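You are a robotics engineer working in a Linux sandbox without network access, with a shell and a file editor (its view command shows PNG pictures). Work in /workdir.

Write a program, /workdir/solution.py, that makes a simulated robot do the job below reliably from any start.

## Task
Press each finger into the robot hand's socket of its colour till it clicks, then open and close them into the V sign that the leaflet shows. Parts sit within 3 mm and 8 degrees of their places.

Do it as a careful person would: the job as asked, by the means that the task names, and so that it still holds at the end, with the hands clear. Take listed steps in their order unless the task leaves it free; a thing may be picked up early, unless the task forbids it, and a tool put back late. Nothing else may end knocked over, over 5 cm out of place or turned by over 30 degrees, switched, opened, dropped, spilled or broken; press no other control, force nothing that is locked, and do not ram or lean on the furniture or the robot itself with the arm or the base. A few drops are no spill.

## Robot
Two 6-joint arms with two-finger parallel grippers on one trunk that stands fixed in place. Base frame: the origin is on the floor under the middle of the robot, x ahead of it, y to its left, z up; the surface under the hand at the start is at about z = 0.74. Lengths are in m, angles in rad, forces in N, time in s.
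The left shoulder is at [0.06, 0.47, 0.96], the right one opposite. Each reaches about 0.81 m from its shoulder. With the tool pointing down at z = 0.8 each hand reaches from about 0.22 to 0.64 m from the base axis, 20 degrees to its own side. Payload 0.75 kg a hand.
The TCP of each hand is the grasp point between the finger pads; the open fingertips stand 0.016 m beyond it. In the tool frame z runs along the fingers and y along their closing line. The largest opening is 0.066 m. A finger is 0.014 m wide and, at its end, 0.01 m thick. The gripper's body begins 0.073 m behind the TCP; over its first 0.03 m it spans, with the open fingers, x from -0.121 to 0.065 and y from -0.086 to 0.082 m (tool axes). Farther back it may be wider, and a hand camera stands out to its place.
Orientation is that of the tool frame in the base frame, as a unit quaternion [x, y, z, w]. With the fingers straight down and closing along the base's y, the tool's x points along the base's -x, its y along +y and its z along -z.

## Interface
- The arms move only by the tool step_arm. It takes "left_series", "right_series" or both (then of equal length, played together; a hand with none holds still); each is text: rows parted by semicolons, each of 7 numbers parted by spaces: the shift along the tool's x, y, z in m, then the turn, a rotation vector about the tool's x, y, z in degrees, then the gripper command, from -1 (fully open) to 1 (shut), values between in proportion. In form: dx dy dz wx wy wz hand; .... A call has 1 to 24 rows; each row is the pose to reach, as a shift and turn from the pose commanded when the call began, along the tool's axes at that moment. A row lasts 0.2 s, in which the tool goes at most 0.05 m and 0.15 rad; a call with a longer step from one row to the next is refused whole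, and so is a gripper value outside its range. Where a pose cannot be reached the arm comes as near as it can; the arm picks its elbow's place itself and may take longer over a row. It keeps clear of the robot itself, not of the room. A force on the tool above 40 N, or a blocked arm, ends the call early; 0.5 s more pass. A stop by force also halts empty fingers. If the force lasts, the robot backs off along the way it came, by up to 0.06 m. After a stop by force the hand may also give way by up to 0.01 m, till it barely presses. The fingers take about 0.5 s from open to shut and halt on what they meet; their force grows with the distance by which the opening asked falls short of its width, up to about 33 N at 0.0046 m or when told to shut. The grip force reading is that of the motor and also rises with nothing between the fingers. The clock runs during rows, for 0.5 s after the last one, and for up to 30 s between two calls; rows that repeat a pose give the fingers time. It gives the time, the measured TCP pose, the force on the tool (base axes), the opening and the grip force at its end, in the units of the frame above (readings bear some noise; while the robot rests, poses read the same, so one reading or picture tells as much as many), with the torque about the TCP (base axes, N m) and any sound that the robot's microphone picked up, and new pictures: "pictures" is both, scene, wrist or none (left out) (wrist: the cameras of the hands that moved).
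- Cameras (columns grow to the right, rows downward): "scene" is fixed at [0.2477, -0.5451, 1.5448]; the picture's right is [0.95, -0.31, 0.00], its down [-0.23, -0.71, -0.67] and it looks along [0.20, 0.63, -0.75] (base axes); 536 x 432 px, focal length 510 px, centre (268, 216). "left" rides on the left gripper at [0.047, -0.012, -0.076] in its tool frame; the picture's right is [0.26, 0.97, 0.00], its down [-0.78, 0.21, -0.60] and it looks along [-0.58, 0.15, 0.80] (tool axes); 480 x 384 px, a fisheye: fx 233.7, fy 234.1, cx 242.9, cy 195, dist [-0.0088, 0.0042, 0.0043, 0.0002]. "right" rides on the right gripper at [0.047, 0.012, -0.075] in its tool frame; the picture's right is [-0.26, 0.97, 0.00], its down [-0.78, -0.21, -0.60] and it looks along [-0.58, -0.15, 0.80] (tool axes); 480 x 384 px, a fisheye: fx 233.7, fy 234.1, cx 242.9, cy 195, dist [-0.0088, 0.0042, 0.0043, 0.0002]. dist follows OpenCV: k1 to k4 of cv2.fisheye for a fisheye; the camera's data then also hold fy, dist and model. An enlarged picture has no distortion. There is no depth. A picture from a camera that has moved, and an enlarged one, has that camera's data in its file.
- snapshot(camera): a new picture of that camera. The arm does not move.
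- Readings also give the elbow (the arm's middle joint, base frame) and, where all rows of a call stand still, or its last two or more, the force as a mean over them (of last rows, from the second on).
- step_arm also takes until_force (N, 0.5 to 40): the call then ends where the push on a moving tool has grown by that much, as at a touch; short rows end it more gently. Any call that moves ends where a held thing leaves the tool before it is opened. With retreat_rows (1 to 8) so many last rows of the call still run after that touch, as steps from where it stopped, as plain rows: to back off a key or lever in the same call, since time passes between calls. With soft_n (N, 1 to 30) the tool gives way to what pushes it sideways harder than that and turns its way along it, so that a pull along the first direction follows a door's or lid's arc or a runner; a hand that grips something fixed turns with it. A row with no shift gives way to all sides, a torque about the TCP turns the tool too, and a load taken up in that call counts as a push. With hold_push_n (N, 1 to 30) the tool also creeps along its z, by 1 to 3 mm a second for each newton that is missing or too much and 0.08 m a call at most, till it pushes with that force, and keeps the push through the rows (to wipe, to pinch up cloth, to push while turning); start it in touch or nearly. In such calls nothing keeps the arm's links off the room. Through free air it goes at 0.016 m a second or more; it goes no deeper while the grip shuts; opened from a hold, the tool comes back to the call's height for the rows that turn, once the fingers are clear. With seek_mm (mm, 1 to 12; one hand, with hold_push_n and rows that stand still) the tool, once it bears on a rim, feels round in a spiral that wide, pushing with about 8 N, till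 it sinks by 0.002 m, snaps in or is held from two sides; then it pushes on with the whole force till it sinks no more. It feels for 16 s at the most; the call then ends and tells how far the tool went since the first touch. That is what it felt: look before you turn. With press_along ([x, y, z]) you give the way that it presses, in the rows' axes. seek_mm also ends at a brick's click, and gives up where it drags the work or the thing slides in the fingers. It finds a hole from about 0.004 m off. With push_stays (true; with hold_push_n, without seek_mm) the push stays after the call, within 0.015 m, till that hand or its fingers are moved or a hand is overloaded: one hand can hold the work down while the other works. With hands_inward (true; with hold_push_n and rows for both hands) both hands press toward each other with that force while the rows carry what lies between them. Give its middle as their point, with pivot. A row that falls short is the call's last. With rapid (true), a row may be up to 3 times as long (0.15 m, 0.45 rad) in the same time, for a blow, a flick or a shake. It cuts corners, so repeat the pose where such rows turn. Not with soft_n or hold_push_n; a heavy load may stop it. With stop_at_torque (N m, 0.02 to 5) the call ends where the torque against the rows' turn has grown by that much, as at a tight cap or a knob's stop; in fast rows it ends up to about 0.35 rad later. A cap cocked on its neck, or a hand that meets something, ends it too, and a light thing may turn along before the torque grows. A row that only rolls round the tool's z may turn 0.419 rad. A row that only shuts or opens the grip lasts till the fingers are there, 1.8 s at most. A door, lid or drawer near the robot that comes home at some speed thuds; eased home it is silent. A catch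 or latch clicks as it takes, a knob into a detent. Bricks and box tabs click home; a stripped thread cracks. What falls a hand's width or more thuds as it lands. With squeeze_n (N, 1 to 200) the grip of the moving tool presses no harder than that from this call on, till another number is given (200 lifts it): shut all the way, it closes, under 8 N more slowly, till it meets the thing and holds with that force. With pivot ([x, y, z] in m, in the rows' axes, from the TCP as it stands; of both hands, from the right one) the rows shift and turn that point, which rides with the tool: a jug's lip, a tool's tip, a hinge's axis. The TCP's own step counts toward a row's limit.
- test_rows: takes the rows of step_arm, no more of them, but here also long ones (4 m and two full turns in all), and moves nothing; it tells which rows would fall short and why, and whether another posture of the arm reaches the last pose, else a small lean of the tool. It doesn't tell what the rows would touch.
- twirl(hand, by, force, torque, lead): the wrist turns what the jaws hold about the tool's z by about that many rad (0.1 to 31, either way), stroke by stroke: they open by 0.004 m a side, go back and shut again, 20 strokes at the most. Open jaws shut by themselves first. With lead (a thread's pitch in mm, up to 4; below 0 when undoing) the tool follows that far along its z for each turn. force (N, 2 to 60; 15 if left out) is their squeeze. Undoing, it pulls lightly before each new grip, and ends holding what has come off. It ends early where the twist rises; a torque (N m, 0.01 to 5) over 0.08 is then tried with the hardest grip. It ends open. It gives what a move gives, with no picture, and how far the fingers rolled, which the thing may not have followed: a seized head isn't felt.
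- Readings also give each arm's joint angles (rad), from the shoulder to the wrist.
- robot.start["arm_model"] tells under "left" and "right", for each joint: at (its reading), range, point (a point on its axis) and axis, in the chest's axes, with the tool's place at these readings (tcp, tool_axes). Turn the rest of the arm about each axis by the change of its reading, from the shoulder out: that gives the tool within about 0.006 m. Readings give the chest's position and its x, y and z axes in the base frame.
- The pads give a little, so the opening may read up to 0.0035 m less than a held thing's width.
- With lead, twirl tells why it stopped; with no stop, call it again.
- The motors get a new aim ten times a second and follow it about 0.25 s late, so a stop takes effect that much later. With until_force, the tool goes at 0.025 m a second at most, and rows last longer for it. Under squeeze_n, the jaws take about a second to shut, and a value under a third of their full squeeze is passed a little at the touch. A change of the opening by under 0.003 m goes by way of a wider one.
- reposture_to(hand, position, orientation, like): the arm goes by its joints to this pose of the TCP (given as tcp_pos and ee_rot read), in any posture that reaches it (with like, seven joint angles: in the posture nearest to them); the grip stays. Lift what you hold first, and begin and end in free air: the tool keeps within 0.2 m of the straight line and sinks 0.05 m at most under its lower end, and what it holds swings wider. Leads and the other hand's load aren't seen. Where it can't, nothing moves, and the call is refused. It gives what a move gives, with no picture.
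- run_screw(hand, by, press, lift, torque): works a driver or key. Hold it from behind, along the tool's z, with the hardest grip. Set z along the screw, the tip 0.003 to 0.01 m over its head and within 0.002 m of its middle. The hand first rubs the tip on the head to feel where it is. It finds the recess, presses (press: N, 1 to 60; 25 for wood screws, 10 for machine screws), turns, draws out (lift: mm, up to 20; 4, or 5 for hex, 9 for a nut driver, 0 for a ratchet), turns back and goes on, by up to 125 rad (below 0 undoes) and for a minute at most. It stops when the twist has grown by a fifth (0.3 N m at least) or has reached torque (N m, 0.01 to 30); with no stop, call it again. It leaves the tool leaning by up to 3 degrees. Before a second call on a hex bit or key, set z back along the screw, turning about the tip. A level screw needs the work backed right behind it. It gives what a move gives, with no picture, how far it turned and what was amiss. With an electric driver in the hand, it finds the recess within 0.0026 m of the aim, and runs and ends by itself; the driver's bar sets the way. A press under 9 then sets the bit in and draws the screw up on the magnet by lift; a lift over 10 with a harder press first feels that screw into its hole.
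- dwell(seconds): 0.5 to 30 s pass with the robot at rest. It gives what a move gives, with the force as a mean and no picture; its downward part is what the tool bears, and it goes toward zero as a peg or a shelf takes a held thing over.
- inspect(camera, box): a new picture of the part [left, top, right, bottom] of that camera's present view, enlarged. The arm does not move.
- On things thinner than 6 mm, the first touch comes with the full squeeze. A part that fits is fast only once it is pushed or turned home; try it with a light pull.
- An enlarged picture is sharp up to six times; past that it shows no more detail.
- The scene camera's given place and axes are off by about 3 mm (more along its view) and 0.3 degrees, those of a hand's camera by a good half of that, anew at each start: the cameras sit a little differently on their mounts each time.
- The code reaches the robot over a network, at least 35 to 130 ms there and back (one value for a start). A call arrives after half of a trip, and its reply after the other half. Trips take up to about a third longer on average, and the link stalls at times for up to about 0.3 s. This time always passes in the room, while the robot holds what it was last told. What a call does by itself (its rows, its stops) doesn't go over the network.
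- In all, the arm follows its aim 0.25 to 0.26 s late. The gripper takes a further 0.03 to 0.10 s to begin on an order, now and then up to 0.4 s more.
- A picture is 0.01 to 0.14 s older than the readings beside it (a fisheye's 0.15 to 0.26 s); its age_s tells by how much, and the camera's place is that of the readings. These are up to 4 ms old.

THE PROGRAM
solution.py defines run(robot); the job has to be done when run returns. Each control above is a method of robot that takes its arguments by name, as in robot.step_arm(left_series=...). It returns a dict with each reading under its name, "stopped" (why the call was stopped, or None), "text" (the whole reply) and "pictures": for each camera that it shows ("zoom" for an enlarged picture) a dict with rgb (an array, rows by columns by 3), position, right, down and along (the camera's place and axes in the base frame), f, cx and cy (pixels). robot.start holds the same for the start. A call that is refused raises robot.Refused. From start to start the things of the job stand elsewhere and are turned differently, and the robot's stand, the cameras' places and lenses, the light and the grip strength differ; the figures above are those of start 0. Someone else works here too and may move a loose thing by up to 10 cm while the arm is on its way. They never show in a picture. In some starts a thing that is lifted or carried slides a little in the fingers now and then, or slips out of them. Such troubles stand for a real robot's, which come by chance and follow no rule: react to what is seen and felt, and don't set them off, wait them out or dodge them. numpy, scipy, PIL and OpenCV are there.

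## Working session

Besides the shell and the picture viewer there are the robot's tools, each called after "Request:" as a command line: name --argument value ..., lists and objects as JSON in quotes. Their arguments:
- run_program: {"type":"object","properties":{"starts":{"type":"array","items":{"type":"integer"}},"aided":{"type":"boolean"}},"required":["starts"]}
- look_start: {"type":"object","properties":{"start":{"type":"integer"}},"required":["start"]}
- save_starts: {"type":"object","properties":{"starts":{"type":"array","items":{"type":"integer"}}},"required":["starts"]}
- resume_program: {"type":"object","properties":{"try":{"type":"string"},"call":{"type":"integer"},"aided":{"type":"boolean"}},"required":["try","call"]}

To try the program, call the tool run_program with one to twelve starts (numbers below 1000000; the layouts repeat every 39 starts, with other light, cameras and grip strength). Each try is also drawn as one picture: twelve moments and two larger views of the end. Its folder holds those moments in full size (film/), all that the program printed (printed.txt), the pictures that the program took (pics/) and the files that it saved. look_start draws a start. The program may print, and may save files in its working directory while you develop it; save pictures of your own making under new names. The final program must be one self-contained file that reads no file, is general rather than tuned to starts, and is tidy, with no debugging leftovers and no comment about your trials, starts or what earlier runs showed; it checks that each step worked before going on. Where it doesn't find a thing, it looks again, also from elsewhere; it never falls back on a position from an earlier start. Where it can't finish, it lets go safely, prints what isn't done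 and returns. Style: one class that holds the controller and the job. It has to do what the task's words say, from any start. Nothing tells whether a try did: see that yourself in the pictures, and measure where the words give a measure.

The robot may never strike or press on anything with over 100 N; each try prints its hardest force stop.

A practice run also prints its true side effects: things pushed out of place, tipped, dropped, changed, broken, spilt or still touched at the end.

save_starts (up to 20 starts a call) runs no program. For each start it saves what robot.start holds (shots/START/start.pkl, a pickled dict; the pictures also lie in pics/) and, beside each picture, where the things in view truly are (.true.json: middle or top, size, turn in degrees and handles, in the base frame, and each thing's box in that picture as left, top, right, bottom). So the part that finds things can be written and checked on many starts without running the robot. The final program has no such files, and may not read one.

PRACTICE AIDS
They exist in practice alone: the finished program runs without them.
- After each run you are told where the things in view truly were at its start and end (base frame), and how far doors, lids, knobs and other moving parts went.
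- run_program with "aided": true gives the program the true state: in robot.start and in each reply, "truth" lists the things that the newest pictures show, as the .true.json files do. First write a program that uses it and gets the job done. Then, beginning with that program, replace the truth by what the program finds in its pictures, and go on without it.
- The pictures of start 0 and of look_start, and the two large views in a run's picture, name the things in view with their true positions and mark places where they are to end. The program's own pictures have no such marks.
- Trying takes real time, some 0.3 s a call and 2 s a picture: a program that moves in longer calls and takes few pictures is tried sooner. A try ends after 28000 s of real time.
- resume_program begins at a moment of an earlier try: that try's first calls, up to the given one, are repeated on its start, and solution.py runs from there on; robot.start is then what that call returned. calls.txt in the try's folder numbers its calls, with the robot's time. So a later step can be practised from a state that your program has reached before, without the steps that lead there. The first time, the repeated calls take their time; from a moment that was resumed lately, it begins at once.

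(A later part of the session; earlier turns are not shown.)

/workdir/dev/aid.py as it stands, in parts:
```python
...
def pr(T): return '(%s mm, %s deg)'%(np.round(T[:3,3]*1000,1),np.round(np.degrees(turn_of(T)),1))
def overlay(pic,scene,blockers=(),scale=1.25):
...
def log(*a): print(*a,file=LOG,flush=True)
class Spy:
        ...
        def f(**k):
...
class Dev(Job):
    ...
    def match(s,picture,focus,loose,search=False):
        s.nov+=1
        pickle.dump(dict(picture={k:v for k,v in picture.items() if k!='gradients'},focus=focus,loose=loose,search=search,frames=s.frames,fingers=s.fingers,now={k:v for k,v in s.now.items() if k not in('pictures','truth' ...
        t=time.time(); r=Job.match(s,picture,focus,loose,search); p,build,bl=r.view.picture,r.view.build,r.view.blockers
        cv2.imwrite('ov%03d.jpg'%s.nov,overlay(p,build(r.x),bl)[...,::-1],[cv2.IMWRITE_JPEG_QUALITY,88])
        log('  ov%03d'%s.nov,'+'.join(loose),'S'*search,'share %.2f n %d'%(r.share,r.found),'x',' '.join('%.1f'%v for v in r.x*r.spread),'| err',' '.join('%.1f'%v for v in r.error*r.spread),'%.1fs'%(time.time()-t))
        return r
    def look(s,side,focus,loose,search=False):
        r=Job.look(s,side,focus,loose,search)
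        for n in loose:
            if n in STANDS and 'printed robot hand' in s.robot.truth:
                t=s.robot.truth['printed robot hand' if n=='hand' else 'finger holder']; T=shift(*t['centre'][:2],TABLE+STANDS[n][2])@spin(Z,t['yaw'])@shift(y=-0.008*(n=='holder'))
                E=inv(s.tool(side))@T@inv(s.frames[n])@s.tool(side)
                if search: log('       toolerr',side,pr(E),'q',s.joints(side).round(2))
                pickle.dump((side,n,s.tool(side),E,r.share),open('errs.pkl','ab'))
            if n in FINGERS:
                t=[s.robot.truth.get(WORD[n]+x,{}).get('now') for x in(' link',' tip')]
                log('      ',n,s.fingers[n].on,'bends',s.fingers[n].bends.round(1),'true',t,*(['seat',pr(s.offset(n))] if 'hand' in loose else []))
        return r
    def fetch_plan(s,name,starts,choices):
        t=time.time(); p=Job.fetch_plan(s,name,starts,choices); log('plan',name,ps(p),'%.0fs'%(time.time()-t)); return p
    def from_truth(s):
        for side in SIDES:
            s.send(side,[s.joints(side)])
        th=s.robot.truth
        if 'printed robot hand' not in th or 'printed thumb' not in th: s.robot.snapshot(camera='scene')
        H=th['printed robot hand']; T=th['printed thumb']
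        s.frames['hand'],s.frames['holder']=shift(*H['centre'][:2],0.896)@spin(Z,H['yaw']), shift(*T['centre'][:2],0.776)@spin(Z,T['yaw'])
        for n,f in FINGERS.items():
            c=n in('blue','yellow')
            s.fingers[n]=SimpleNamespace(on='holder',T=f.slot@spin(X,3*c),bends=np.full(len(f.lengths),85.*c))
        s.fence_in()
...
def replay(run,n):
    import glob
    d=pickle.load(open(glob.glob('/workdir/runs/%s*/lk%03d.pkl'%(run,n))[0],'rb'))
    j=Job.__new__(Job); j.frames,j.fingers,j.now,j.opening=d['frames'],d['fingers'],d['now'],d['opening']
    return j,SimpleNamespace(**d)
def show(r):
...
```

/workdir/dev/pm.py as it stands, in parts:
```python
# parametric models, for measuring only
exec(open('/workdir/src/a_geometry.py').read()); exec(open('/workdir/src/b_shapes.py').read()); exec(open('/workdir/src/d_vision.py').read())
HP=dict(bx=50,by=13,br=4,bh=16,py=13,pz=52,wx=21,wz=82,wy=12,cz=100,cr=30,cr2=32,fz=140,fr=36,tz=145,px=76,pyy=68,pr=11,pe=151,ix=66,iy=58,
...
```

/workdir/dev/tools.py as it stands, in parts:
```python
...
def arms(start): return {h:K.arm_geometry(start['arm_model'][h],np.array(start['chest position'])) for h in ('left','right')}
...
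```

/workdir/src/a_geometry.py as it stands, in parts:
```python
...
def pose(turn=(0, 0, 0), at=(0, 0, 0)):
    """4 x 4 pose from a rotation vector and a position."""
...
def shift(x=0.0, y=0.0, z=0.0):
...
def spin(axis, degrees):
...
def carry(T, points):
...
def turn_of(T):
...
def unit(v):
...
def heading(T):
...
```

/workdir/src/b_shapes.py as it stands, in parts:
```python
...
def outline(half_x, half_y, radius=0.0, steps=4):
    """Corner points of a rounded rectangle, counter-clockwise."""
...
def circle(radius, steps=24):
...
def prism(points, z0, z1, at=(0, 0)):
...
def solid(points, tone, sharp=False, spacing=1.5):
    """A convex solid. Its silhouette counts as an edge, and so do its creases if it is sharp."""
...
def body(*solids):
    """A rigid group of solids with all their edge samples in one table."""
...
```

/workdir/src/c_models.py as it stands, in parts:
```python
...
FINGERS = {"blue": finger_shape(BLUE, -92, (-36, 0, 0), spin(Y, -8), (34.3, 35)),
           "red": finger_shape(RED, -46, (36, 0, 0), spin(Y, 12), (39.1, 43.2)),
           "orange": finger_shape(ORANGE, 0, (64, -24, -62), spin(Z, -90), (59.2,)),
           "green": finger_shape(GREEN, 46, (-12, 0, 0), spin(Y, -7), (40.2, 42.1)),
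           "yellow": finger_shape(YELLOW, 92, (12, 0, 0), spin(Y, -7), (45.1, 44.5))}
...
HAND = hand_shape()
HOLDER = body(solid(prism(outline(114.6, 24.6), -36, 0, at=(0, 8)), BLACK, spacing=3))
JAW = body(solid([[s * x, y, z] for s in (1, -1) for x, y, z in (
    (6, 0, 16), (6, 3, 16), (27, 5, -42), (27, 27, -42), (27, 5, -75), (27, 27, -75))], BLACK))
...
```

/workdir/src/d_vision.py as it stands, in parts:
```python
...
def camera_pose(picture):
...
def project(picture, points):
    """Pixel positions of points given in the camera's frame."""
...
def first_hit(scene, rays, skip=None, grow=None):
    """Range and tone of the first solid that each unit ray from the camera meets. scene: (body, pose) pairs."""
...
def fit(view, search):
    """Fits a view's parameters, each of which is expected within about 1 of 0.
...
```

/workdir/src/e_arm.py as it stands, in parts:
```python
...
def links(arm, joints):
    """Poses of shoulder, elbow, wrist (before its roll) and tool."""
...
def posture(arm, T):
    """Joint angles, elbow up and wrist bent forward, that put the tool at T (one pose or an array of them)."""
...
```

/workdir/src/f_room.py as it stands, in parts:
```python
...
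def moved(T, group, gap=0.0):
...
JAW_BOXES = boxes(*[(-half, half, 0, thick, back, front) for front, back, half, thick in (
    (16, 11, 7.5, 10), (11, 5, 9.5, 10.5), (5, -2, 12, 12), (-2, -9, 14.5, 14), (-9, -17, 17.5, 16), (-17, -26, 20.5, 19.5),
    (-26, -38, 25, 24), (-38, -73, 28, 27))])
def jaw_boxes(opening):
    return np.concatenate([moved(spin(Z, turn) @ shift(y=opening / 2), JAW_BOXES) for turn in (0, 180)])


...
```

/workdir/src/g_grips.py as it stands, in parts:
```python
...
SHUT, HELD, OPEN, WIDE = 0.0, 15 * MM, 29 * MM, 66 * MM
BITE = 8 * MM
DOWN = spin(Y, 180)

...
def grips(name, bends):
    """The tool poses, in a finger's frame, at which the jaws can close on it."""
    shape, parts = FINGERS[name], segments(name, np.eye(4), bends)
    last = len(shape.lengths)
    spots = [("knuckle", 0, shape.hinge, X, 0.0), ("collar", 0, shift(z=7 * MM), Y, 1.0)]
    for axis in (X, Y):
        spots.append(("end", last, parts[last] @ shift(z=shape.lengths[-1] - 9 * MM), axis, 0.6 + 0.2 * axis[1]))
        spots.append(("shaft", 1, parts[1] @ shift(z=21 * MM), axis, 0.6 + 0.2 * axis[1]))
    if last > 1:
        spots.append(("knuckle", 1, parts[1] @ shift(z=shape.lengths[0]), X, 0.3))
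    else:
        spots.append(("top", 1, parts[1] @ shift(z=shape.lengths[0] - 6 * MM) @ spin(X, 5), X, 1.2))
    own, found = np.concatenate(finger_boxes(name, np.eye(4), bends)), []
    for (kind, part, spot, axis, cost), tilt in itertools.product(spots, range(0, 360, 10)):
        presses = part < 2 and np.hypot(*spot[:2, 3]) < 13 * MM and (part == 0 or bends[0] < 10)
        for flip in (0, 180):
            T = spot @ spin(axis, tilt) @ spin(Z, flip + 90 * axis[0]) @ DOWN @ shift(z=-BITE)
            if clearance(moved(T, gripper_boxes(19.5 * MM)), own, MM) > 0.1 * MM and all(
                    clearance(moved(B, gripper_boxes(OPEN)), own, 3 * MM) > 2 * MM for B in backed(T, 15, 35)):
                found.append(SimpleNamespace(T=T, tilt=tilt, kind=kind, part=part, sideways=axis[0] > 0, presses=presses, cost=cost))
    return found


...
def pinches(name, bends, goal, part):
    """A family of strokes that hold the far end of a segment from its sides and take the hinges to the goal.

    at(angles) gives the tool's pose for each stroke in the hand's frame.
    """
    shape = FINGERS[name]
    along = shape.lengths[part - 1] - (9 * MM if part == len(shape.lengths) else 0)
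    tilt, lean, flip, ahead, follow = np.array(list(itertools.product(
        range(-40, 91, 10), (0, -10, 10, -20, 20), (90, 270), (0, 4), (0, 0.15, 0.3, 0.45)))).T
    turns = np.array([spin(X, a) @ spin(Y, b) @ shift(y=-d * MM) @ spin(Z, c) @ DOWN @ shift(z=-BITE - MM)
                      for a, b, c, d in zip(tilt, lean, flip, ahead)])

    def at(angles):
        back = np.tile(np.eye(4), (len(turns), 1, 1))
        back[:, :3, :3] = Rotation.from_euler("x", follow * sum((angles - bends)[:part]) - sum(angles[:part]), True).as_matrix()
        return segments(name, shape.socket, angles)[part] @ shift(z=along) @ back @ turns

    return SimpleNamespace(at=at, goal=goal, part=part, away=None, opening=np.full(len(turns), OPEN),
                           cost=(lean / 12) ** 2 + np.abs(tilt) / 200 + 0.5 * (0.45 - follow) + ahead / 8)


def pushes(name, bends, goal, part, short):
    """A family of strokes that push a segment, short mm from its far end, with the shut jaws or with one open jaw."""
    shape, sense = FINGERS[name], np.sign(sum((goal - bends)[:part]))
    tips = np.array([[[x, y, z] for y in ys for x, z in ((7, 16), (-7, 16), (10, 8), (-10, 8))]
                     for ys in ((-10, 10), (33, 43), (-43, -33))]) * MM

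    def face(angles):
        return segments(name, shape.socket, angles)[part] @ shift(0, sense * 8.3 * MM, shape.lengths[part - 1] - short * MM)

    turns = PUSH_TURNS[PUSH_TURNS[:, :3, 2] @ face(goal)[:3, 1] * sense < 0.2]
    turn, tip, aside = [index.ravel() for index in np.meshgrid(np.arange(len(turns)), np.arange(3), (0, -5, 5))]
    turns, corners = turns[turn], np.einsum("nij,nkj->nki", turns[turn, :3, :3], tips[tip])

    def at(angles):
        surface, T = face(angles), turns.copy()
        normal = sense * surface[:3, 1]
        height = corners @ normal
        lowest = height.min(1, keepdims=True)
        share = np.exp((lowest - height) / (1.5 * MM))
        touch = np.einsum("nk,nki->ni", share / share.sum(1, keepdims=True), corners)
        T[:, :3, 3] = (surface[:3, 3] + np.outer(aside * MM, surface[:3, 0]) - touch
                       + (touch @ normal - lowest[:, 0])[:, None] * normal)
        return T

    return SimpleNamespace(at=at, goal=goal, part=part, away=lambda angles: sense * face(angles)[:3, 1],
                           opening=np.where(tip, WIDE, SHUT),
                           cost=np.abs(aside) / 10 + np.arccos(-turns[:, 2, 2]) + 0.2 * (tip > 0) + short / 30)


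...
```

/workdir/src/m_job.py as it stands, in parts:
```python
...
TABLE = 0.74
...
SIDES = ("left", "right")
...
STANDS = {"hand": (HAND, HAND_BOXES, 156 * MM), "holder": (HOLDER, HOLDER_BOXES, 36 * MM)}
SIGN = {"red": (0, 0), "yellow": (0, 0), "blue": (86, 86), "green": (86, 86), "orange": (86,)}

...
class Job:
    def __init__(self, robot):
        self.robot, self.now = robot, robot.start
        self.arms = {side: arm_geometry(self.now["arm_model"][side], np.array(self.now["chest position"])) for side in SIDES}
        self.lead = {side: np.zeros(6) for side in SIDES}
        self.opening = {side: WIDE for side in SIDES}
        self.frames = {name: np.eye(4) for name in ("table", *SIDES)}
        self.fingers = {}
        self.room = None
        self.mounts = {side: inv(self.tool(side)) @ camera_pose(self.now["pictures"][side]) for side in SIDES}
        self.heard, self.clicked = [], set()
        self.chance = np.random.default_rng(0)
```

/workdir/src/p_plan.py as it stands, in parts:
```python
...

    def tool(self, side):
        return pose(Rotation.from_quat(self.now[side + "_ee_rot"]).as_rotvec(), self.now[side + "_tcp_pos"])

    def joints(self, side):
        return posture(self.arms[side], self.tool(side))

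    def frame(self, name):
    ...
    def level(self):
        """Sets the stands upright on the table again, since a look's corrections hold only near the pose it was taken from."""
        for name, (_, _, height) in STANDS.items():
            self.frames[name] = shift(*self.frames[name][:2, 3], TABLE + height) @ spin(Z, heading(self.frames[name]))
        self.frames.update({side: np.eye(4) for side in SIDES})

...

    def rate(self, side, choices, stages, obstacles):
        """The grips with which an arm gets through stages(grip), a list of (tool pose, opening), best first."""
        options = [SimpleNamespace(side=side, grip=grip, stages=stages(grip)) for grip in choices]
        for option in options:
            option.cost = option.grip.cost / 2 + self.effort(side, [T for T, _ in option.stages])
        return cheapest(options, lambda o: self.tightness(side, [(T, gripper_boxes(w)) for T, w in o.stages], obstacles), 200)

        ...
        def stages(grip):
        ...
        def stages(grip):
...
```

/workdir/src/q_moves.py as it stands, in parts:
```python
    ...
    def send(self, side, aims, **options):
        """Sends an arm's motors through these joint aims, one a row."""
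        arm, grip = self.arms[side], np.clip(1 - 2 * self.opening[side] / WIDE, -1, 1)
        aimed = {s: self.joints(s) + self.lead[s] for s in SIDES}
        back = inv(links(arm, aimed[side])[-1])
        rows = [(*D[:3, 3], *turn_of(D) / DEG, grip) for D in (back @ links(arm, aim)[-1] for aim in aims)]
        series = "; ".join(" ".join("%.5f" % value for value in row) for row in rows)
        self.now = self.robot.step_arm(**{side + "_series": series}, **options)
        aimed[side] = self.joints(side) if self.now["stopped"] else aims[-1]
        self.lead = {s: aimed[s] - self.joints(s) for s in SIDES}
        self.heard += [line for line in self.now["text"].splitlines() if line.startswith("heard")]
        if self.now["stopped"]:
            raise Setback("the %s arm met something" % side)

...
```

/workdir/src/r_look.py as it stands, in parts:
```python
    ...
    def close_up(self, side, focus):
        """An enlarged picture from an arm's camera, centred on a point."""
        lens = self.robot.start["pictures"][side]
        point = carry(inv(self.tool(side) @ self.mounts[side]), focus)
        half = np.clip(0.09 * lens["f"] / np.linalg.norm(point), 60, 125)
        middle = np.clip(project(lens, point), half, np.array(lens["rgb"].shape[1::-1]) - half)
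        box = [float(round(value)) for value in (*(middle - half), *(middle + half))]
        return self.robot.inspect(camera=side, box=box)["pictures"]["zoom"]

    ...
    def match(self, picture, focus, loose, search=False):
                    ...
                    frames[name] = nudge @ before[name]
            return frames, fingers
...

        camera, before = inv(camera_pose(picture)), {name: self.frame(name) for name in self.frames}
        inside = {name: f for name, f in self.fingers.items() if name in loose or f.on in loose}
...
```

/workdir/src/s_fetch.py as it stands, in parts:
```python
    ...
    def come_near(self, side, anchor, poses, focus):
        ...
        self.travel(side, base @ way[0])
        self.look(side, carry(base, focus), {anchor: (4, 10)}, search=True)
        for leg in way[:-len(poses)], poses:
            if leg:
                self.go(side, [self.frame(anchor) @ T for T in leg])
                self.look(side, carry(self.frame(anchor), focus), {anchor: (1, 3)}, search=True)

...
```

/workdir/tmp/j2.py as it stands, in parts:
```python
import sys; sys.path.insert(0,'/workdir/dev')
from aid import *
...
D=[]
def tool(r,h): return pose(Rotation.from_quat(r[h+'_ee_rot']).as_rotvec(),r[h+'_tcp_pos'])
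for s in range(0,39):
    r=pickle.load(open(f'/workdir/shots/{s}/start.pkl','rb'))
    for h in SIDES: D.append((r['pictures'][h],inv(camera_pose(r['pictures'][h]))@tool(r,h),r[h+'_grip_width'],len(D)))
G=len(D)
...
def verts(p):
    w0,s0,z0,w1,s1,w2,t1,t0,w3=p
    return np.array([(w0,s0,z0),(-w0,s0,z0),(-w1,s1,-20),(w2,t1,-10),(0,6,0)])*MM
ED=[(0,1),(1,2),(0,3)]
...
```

View /workdir/tmp/m.png

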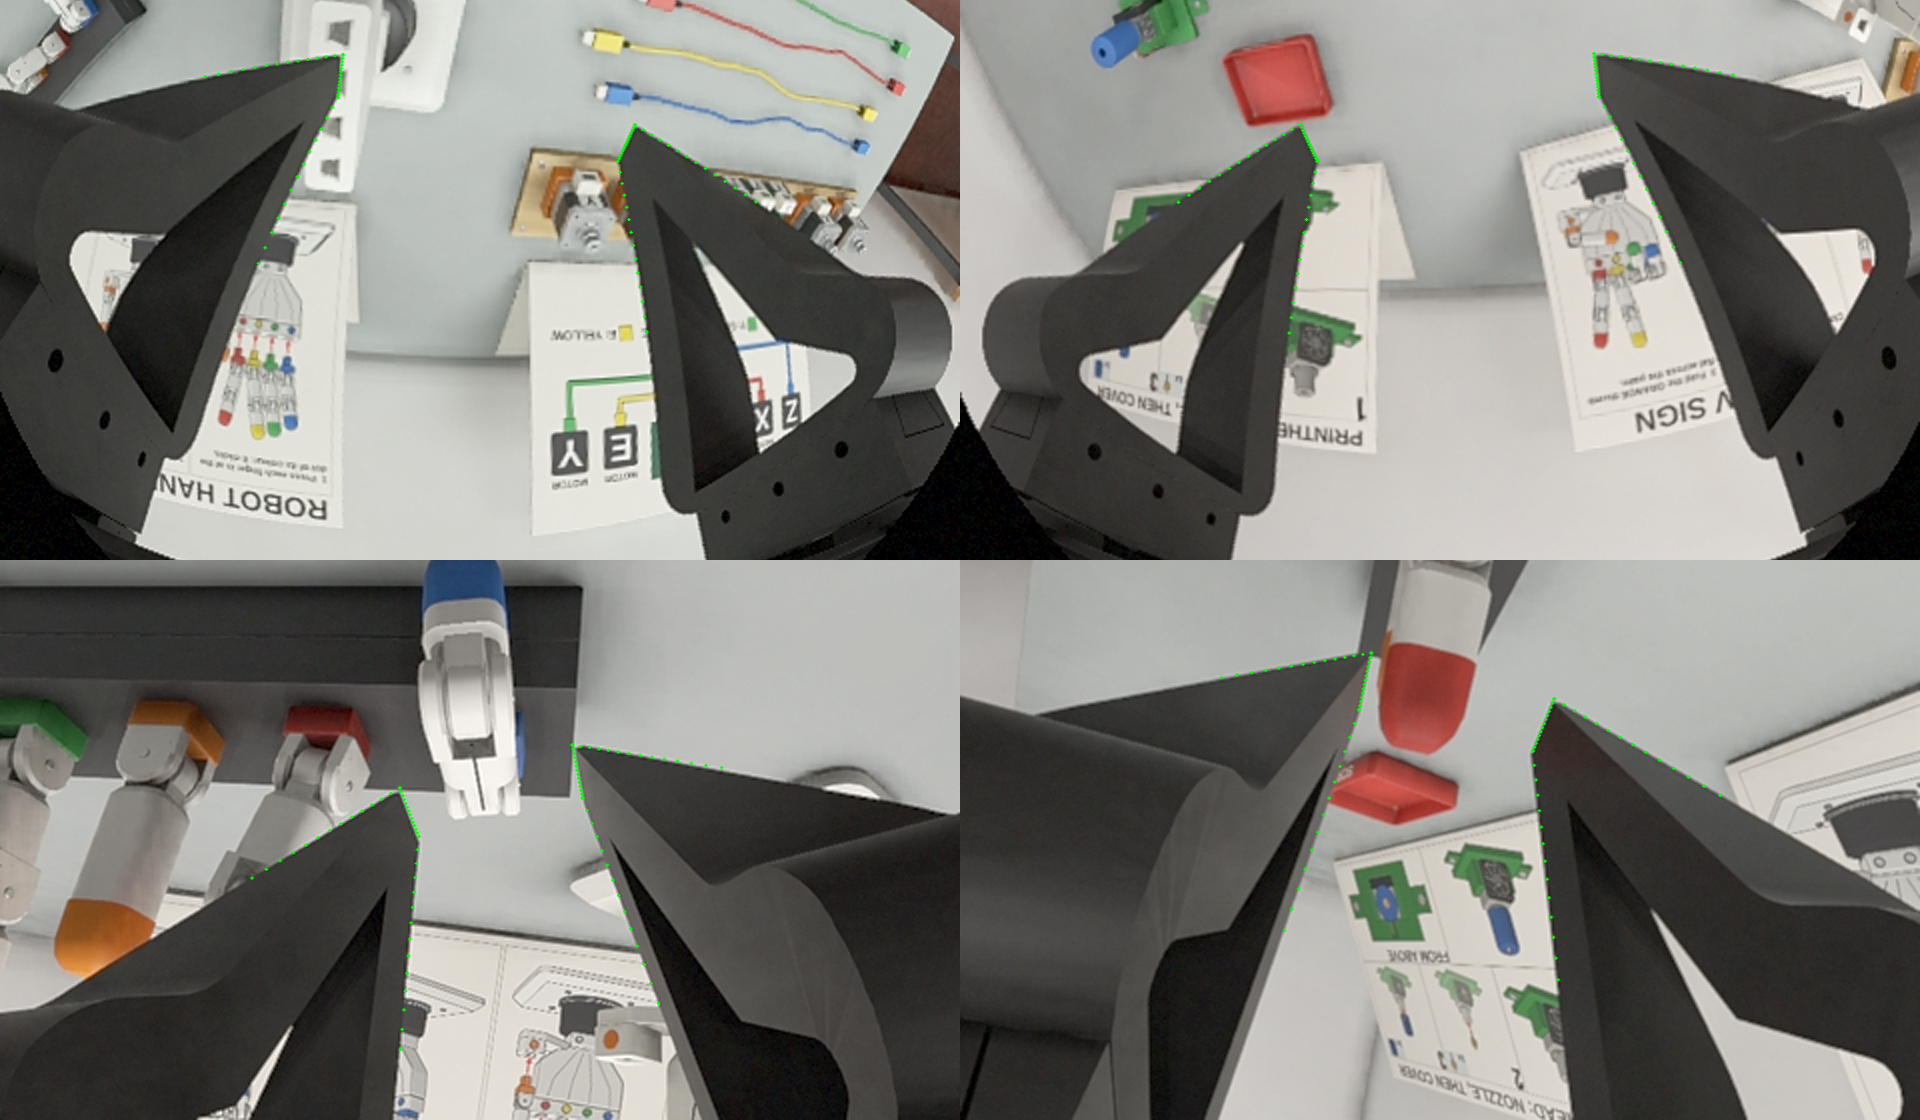

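```bash
cd /workdir; sed -i 's/(w0,s0,z0),(-w0,s0,z0)/(w0+t0,s0,z0),(-w0+t0,s0,z0)/' tmp/j2.py; export OMP_NUM_THREADS=1 OPENBLAS_NUM_THREADS=1; ulimit -v 2500000; timeout 300 python3 tmp/j2.py | tail -3; python3 - <<'E'
import sys; sys.path.insert(0,'/workdir/dev')
from aid import *
def tool(r,h): return pose(Rotation.from_quat(r[h+'_ee_rot']).as_rotvec(),r[h+'_tcp_pos'])
for s in range(0,39,6):
    r=pickle.load(open(f'/workdir/shots/{s}/start.pkl','rb'))
    print(s,[(pr(inv(tool(r,h))@camera_pose(r['pictures'][h])),r['pictures'][h]['f']) for h in SIDES])
for n,h in((1,'right'),(16,'right'),(51,'left')):
    j,d=replay('017',n); print(pr(inv(j.tool(h))@camera_pose(d.picture)),j.now[h+'_grip_width'])
E
```

```text
2 [ 5.1  -0.22 15.1  13.12  3.11 13.49 13.93  4.25  6.  ] mad 0.15 mount sd [1.54 1.15 1.72] [[-0.6, 1.4, -0.9], [0.4, 1.5, 0.3]] [[0.1, 1.8, 1.5], [-0.5, 1.3, -0.9]]
2 [ 5.1  -0.22 15.11 13.14  3.12 13.49 13.93  4.24  6.  ] mad 0.15 mount sd [1.54 1.15 1.72] [[-0.6, 1.4, -0.9], [0.4, 1.5, 0.2]] [[0.1, 1.8, 1.5], [-0.5, 1.3, -0.9]]
[ 0.04  0.17  0.51  0.45  0.21  0.23  0.54  0.28 10.    0.19  0.09  0.32  0.19  0.09  0.32]
0 [('([ 47.6 -12.1 -75.5] mm, [-31.1 -24.   72.5] deg)', 233.7), ('([ 47.2  12.2 -75.2] mm, [-25.7 -33.5 100.8] deg)', 233.7)]
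6 [('([ 47.2 -12.1 -75.1] mm, [-31.1 -23.9  72.4] deg)', 233.7), ('([ 47.1  12.3 -75.6] mm, [-25.6 -33.3 100.8] deg)', 233.7)]
12 [('([ 46.6 -13.1 -74.9] mm, [-31.1 -23.9  72.4] deg)', 233.7), ('([ 47.   12.9 -75.5] mm, [-25.4 -33.4 100.8] deg)', 233.7)]
18 [('([ 47.6 -12.9 -75.3] mm, [-31.3 -24.   72.5] deg)', 233.7), ('([ 46.9  12.6 -75.3] mm, [-25.8 -33.5 100.9] deg)', 233.7)]
24 [('([ 47.  -12.2 -75.3] mm, [-31.2 -23.9  72.5] deg)', 233.7), ('([ 47.5  12.6 -75.5] mm, [-25.6 -33.4 100.8] deg)', 233.7)]
30 [('([ 47.9 -12.5 -75.2] mm, [-31.2 -23.9  72.5] deg)', 233.7), ('([ 47.1  12.1 -75.7] mm, [-25.7 -33.3 100.8] deg)', 233.7)]
36 [('([ 47.6 -13.1 -75.3] mm, [-31.3 -23.9  72.4] deg)', 233.7), ('([ 47.1  12.6 -75.3] mm, [-25.8 -33.3 100.7] deg)', 233.7)]
([ 46.8  12.4 -75.3] mm, [-25.7 -33.4 100.9] deg) 0.029
([ 47.   12.4 -75.3] mm, [-25.6 -33.3 100.9] deg) 0.0289
([ 47.1 -12.7 -74.9] mm, [-31.1 -24.   72.4] deg) 0.0288
```

```bash
cd /workdir; cat tmp/t10.py; cat > tmp/j3.py <<'E'
import sys; sys.path.insert(0,'/workdir/dev')
from aid import *
L=pickle.load(open('runs/014_start9/log.pkl','rb'))
def tool(r,h): return pose(Rotation.from_quat(r[h+'_ee_rot']).as_rotvec(),r[h+'_tcp_pos'])
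W=body(solid([[4.2+s*x,y,z] for s in(1,-1) for x,y,z in((5.1,-0.2,15.1),(5.1,0.6,15.1),(25,5.2,-42),(9.3+3.4,13.9+11.5,-30))],BLACK))
ims=[]
for n,k,r in L:
    if 'left_tcp_pos' in r: now=r
    if n=='inspect':
        p=r['pictures']['zoom']; C=inv(camera_pose(p))@tool(now,'right'); w=now['right_grip_width']
        def build(x): 
            T=C@pose(x[:3]*4*DEG,x[3:]*8*MM); 
            M=np.diag([1,-1,1,1.]); return [(W,T@shift(y=w/2)),(W,T@shift(8.4*MM,-w/2)@spin(Z,180))]
        v=SimpleNamespace(picture=p,build=build,blockers=[],size=6); f=fit(v,True); print(f.share,(f.x*[4,4,4,8,8,8]).round(1))
        q=dict(p); q['rgb']=(255*(p['rgb']/255.)**0.5).astype(np.uint8); p.pop('gradients')
        im=overlay(q,build(f.x),scale=3); T=C@pose(f.x[:3]*4*DEG,f.x[3:]*8*MM)
        for P in np.linspace([0,0,0.02],[0,0,-0.2],45): cv2.circle(im,tuple(((project(p,carry(T,P))+.5)*3).astype(int)),2,(255,0,0),-1)
        c=((project(p,carry(T,[0,0,-0.06]))+.5)*3).astype(int); ims.append(cv2.getRectSubPix(im,(600,700),tuple(map(float,c))))
cv2.imwrite('tmp/m.png',np.vstack([np.hstack(ims[:4]),np.hstack(ims[4:8])])[...,::-1])
E
export OMP_NUM_THREADS=1 OPENBLAS_NUM_THREADS=1; ulimit -v 2500000; timeout 300 python3 tmp/j3.py
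```

```text
import sys; sys.path.insert(0,'/workdir/dev')
from off import *
A=np.array
st={'blue':(86,86),'green':(86,86),'red':(0,0),'yellow':(0,0)}
obs=np.concatenate([HAND_BOXES]+[g for n,b in st.items() for g in finger_boxes(n,FINGERS[n].socket,b)])
import collections
for b0 in (0,50):
  best=collections.defaultdict(lambda:-9)
  for short in (12,22,32):
    f=pushes('orange',A([b0*1.]),A([86.]),1,short); path=np.linspace(A([b0*1.]),f.goal,4)
    P=np.stack([*stand_off(f,path[0])[::-1],*map(f.at,path),*stand_off(f,f.goal)],1)
    own=[np.concatenate(finger_boxes('orange',FINGERS['orange'].socket,path[k])) for k in (0,0,0,1,2,3,3,3)]
    for i in np.random.default_rng(0).permutation(len(P))[:9000]:
        z=-P[i,0,:3,2]; key=(tilt(P[i,0]),int(round(np.degrees(np.arctan2(z[1],z[0]))))if tilt(P[i,0]) else 0)
        if best[key]>5: continue
        g=gripper_boxes(f.opening[i]); c=0.01
        for k in (5,4,3,2,1,0,6,7):
            c=clearance(moved(P[i,k],g),obs,c)
            if c<0: break
            if clearance(moved(P[i,k],g),own[k],0.003)<(-0.003 if 1<k<6 else 0.002): c=-1; break
        best[key]=max(best[key],c*1000)
  print('from',b0,'az',list(range(-180,181,20)))
  for t in (0,10,20,32,45,60,75): print(t,' '.join('%3s'%('%d'%best[(t,a)] if best[(t,a)]>0 else '.') for a in range(-180,181,20)))
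0.36008716194800966 [-0.8 -2.8  0.5  3.1 -0.8  1.5]
0.4175200214518948 [ 1.5 -1.5 -2.6 -8.8  2.2 11.3]
0.41602661797739227 [  3.8   1.    0.5 -10.4  -4.3   9.2]
0.24643020209517078 [ 0.5  1.4  3.2  6.   3.4 -7.5]
0.45331869460903745 [ 0.8  1.7  0.1 -6.5  5.2 11.5]
0.33951547670741294 [ 1.6 -1.   0.2 -7.2  0.5  9.9]
0.5128446570521125 [ 4.5  0.9  1.2 -7.  -4.4 10.4]
0.31503441287900036 [-0.1 -0.2  0.1  4.9 -0.9  2.2]
```

View /workdir/tmp/m.png

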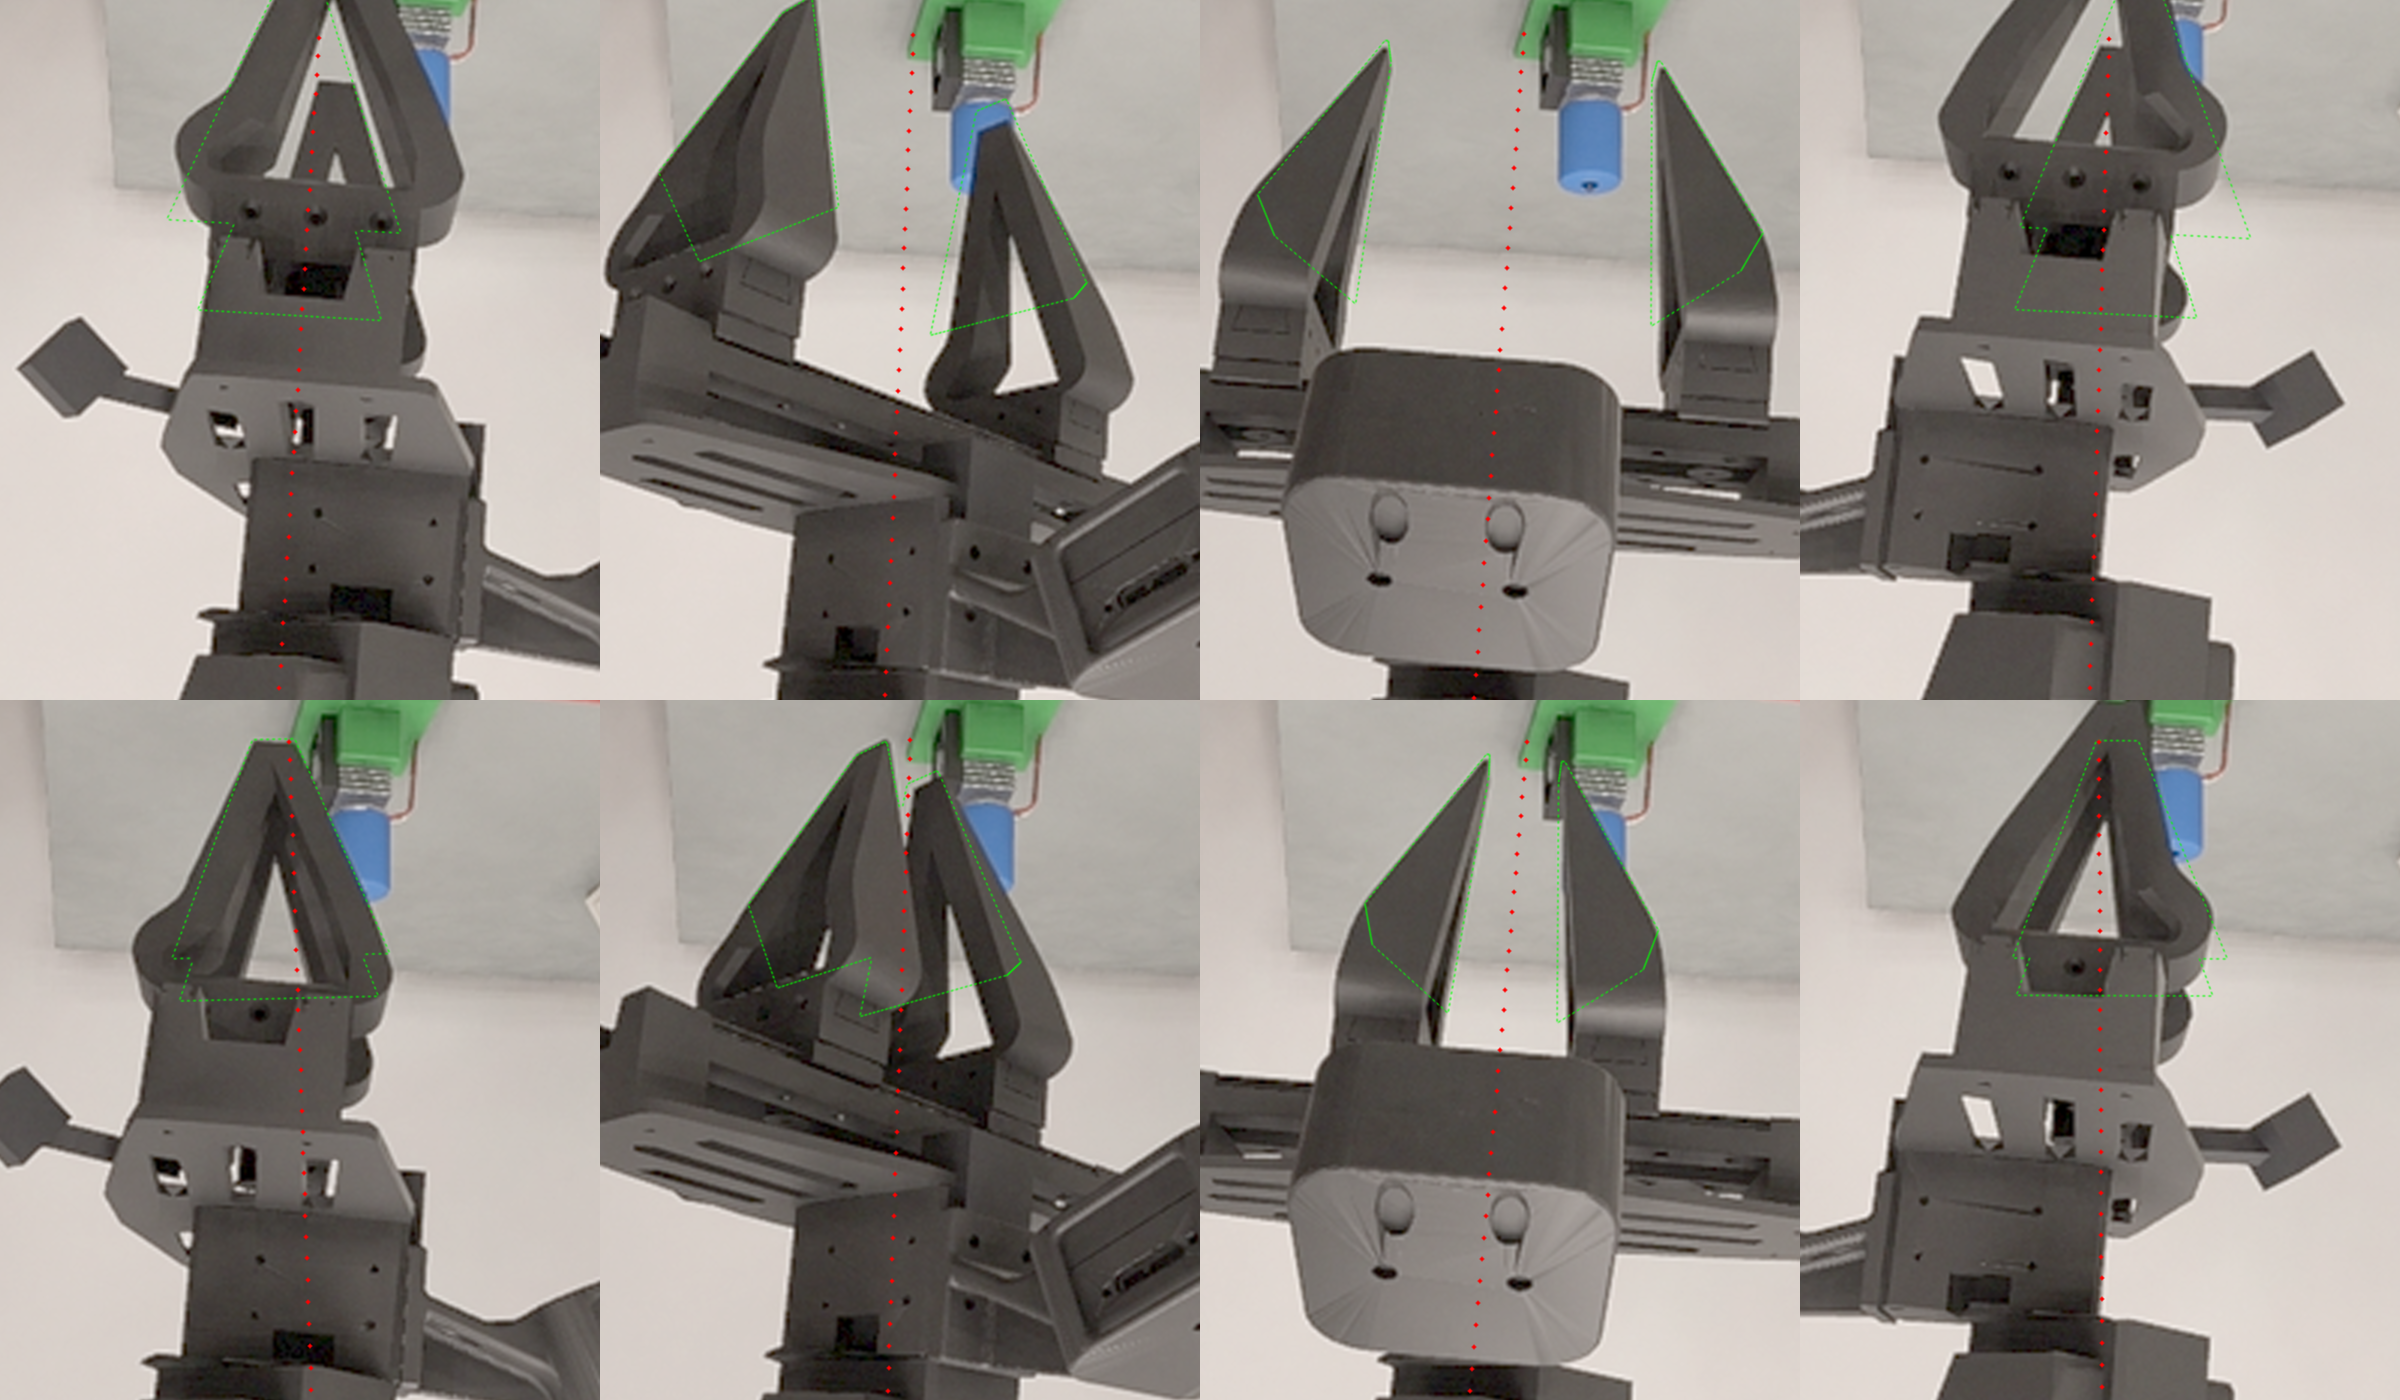

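```bash
cd /workdir; python3 - <<'E'
def sub(f,*pairs):
    s=open(f).read()
    for a,b in zip(pairs[::2],pairs[1::2]):
        assert a in s,(f,a)
        s=s.replace(a,b)
    open(f,'w').write(s)
s=open('src/c_models.py').read()
a=s.index('JAW = body')
s=s[:a]+'''JAW_MIDDLE = shift(x=4.2 * MM)
JAW_TIP = solid([[s * x, y, z] for s in (1, -1) for x, y, z in (
    (5.1, -0.2, 15.1), (5.1, 0.3, 15.1), (24, 5, -39), (12.6, 25, -30))], BLACK)
JAW = body(JAW_TIP, solid(prism(outline(26, 10), -75, -36, at=(0, 17)), BLACK))


def jaws(T, opening, shape=JAW):
    return [(shape, T @ JAW_MIDDLE @ spin(Z, turn) @ shift(y=opening / 2)) for turn in (0, 180)]

'''
open('src/c_models.py','w').write(s)
sub('src/f_room.py','moved(spin(Z, turn) @ shift(y=opening / 2), JAW_BOXES) for turn in (0, 180)','moved(T, JAW_BOXES) for _, T in jaws(np.eye(4), opening)')
sub('src/g_grips.py','BITE = 8 * MM\n','BITE = inv(JAW_MIDDLE) @ shift(z=-8 * MM)\n','DOWN @ shift(z=-BITE)','DOWN @ BITE','DOWN @ shift(z=-BITE - MM)','DOWN @ BITE @ shift(z=-MM)',
 'for ys in ((-10, 10), (33, 43), (-43, -33))]) * MM','for ys in ((-10, 10), (33, 43), (-43, -33))]) * MM + JAW_MIDDLE[:3, 3]')
open('src/d_vision.py','a').write('''

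def camera_mount(picture, tool, opening):
    """A wrist camera's true pose in its tool's frame, from where it shows the jaws."""
    def mount(x):
        return shift(*1.7 * MM * x) @ inv(tool) @ camera_pose(picture)

    tip = body(JAW_TIP)
    result = fit(SimpleNamespace(picture=picture, build=lambda x: jaws(inv(mount(x)), opening, tip), blockers=[], size=3), True)
    return mount(result.x)


def in_view(lens, camera, points, blockers):
    """Which points a wrist camera at this pose has in its picture, clear of the blockers (given in its frame)."""
    points = carry(inv(camera), points)
    pixel = project(lens, points)
    inside = ((pixel > 15) & (pixel < np.array(lens["rgb"].shape[1::-1]) - 15)).all(1)
    return inside & (first_hit(blockers, unit(points))[0] > np.linalg.norm(points, axis=1))
''')
sub('src/m_job.py','''        self.mounts = {side: inv(self.tool(side)) @ camera_pose(self.now["pictures"][side]) for side in SIDES}
''','''        self.belief = np.zeros(18)
        self.doubt = np.diag([0.8, 0.8, 0.8, 3, 2, 4] * 2 + [1] * 6) ** 2 * DEG ** 2
        self.mounts = {side: camera_mount(self.now["pictures"][side], self.reading(side), self.now[side + "_grip_width"])
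                       for side in SIDES}
''','SIGN = {','BELIEF = {"left": slice(0, 6), "right": slice(6, 12), "hand": slice(12, 15), "holder": slice(15, 18)}\nSIGN = {')
sub('src/p_plan.py','''    def tool(self, side):
        return pose(Rotation.from_quat(self.now[side + "_ee_rot"]).as_rotvec(), self.now[side + "_tcp_pos"])

    def joints(self, side):
        return posture(self.arms[side], self.tool(side))
''','''    def reading(self, side):
        return pose(Rotation.from_quat(self.now[side + "_ee_rot"]).as_rotvec(), self.now[side + "_tcp_pos"])

    def joints(self, side):
        """An arm's joint angles: those of its motors and the errors learned so far."""
        return posture(self.arms[side], self.reading(side)) + self.belief[BELIEF[side]]

    def tool(self, side):
        return links(self.arms[side], self.joints(side))[-1]

    def upright(self, name, belief):
        x, y, turn = belief[BELIEF[name]]
        return pose(Z * turn, (x, y, TABLE + STANDS[name][2]))

    def believe(self, name, T, millimetres, degrees):
        """Takes a stand's place afresh, with how far that may be off."""
        part = BELIEF[name]
        self.belief[part] = *T[:2, 3], heading(T) * DEG
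        self.doubt[part], self.doubt[:, part] = 0, 0
        self.doubt[part, part] = np.diag([millimetres * MM, millimetres * MM, degrees * DEG]) ** 2
        self.frames[name] = self.upright(name, self.belief)

    def learn(self, side, name, focus):
        """A Kalman step on the arm's joint errors and a stand's place, from where the arm's camera has just seen it."""
        def surprise(belief):
            expected = inv(links(arm, motors + belief[BELIEF[side]])[-1]) @ self.upright(name, belief)
            return np.r_[carry(seen, point) - carry(expected, point), turn_of(seen @ inv(expected))]

        arm, motors = self.arms[side], posture(self.arms[side], self.reading(side))
        seen, point = inv(self.tool(side)) @ self.frames[name], carry(inv(self.frames[name]), focus)
        part, belief, noise = BELIEF[name], self.belief, np.diag([2.5 * MM] * 3 + [0.8 * DEG] * 3) ** 2
        self.doubt[part, part] += np.diag([1.5 * MM, 1.5 * MM, 0.5 * DEG]) ** 2
        for _ in range(4):
            H = np.array([surprise(belief) - surprise(belief + d) for d in 1e-5 * np.eye(18)]).T * 1e5
            news, weigh = surprise(belief) + H @ (belief - self.belief), np.linalg.inv(H @ self.doubt @ H.T + noise)
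            if news @ weigh @ news > 25:
                self.doubt[part, part] += np.diag([10 * MM, 10 * MM, 4 * DEG]) ** 2
            else:
                belief = self.belief + self.doubt @ H.T @ weigh @ news
        if belief is not self.belief:
            self.belief, self.doubt = belief, self.doubt - self.doubt @ H.T @ weigh @ H @ self.doubt
        self.level()
        self.frames[name] = self.tool(side) @ seen
''','''        for name, (_, _, height) in STANDS.items():
            self.frames[name] = shift(*self.frames[name][:2, 3], TABLE + height) @ spin(Z, heading(self.frames[name]))
''','''        self.frames.update({name: self.upright(name, self.belief) for name in STANDS})
''','''"""Sets the stands upright on the table again, since a look's corrections hold only near the pose it was taken from."""''','''"""Drops the corrections of the latest looks, which hold only near the pose that they were taken from."""''',
'''    def rate(self''','''    def blindness(self, side, T, opening, points, focus):
        """A cost for how little of these points, and most of those near the focus, an arm's camera would see."""
        mount, weight = self.mounts[side], 1 / (1 + ((points - focus) ** 2).sum(1) / 0.05 ** 2)
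        seen = weight @ in_view(self.robot.start["pictures"][side], T @ mount, points, jaws(inv(mount), opening)) / weight.sum()
        return max(0.5 / seen - 0.8, 0) if seen > 0.15 else np.inf

    def rate(self''',
'''        for option in options:
            option.total += 1.5 * (not option.grip.presses) + 0.5 * (1 + option.stages[0][0][2, 2])
        return sorted(options, key=lambda o: o.total)''','''        points, seat = carry(self.frames["hand"], HAND.point[::25]), (self.frames["hand"] @ FINGERS[name].socket)[:3, 3]
        for option in options:
            option.total += (1.5 * (not option.grip.presses) + 0.5 * (1 + option.stages[0][0][2, 2])
                             + self.blindness(side, *option.stages[-2], points, seat))
        return sorted((o for o in options if np.isfinite(o.total)), key=lambda o: o.total)''')
sub('src/q_moves.py','''        back = inv(links(arm, aimed[side])[-1])
        rows = [(*D[:3, 3], *turn_of(D) / DEG, grip) for D in (back @ links(arm, aim)[-1] for aim in aims)]
''','''        first, *poses = [links(arm, aim - self.belief[BELIEF[side]])[-1] for aim in (aimed[side], *aims)]
        rows = [(*D[:3, 3], *turn_of(D) / DEG, grip) for D in inv(first) @ np.array(poses)]
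''')
sub('src/r_look.py','''        return self.robot.inspect(camera=side, box=box)["pictures"]["zoom"]''','''        return {**self.robot.inspect(camera=side, box=box)["pictures"]["zoom"], "pose": self.tool(side) @ self.mounts[side]}''',
'inv(camera_pose(picture))','inv(picture["pose"])')
sub('src/s_fetch.py','''        self.look(side, carry(base, focus), {anchor: (4, 10)}, search=True)
''','''        self.look(side, carry(base, focus), {anchor: (3, 7)}, search=True)
        if anchor in STANDS:
            self.learn(side, anchor, carry(base, focus))
''','{anchor: (1, 3)}, search=True)','{anchor: (1, 2)})')
sub('dev/aid.py',"        s.frames['hand'],s.frames['holder']=shift(*H['centre'][:2],0.896)@spin(Z,H['yaw']), shift(*T['centre'][:2],0.776)@spin(Z,T['yaw'])\n",
"        s.believe('hand',shift(*H['centre'][:2],0.896)@spin(Z,H['yaw']),4,1.5); s.believe('holder',shift(*T['centre'][:2],0.776)@spin(Z,T['yaw']),4,1.5)\n        log('mounts',[pr(inv(s.reading(h))@s.reading(h)@s.mounts[h]) for h in SIDES])\n",
"opening=s.opening)","opening=s.opening,belief=s.belief,mounts=s.mounts,arms=s.arms)","d['opening']\n","d['opening']; j.belief,j.mounts,j.arms=d['belief'],d['mounts'],d['arms']\n",
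"                pickle.dump((side,n,s.tool(side),E,r.share),open('errs.pkl','ab'))\n","",
"    def fetch_plan(","""    def learn(s,side,name,focus):
        Job.learn(s,side,name,focus); log('       learnt',side,(s.belief[BELIEF[side]]/DEG).round(1),name,(s.belief[BELIEF[name]]/[MM,MM,DEG]).round(1))
    def send(s,side,aims,**k):
        q0,l0=s.joints(side),s.lead[side].copy()
        try: Job.send(s,side,aims,**k)
        finally: pickle.dump((side,q0,l0,np.array(aims),s.joints(side),s.now[side+'_force'],s.robot.n,k),open('sends.pkl','ab'))
    def fetch_plan(""")
E
cat > tmp/j4.py <<'E'
import sys; sys.path.insert(0,'/workdir/dev')
from aid import *
for s in range(0,39,3):
    r=pickle.load(open(f'/workdir/shots/{s}/start.pkl','rb')); t=time.time(); j=Job(SimpleNamespace(start=r))
    print(s,[((j.mounts[h]-inv(j.reading(h))@camera_pose(r['pictures'][h]))[:3,3]*1000).round(1) for h in SIDES],time.time()-t)
E
export OMP_NUM_THREADS=1 OPENBLAS_NUM_THREADS=1; ulimit -v 2500000; timeout 300 python3 tmp/j4.py
cat > tr.sh <<'E'
#!/bin/bash
# tr.sh RUN [from-regex]: compact trace
d=$(ls -d /workdir/runs/$1* | head -1)
grep -v '^  #.*rows.*ff [0-9.-]*$' $d/trace.txt | grep -v '^> \(travel\|park\|withdraw\|home_in\|come_near\)' | sed 's/ | err.*$//' | grep -v '^ *~*^*~*$\|aid.py\|log(' | cut -c1-${W:-200}
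E
chmod +x tr.sh
```

```text
0 [array([ 0.4, -0.2,  0.8]), array([ 2. , -0.6, -0.1])] 0.7932991981506348
3 [array([-3.7, -0.6,  1.7]), array([ 0.9, -1. ,  0.2])] 0.9142153263092041
6 [array([-1.5, -0.5, -0.1]), array([0.5, 0.8, 0.8])] 0.6973056793212891
9 [array([-0.6,  0.4,  0.8]), array([2.1, 0.5, 1.1])] 0.6715695858001709
12 [array([0.5, 1.1, 1.4]), array([ 2.5,  0.9, -0.6])] 0.6477253437042236
15 [array([-4.8,  2. ,  1.7]), array([-2.2, -0.3,  1.7])] 0.7903492450714111
18 [array([0.7, 1.3, 1.1]), array([ 1.1, -0.3,  0.8])] 0.9138898849487305
21 [array([ 3.6,  0.8, -0.3]), array([ 1.9, -1.5,  0.8])] 0.8185689449310303
24 [array([ 2. , -1.4,  0.3]), array([-2.3, -1.5,  0.7])] 0.6403625011444092
27 [array([0.8, 1.1, 1. ]), array([0.1, 0.8, 1. ])] 0.8767910003662109
30 [array([-0.3,  1.1,  0.8]), array([-0.7,  0.7,  1. ])] 0.8614611625671387
33 [array([ 0.2, -0.8,  0.4]), array([3.3, 1.3, 0.7])] 0.8495867252349854
36 [array([-2.1,  0.9,  0.4]), array([-2. , -0.6,  0.6])] 0.6478536128997803
```

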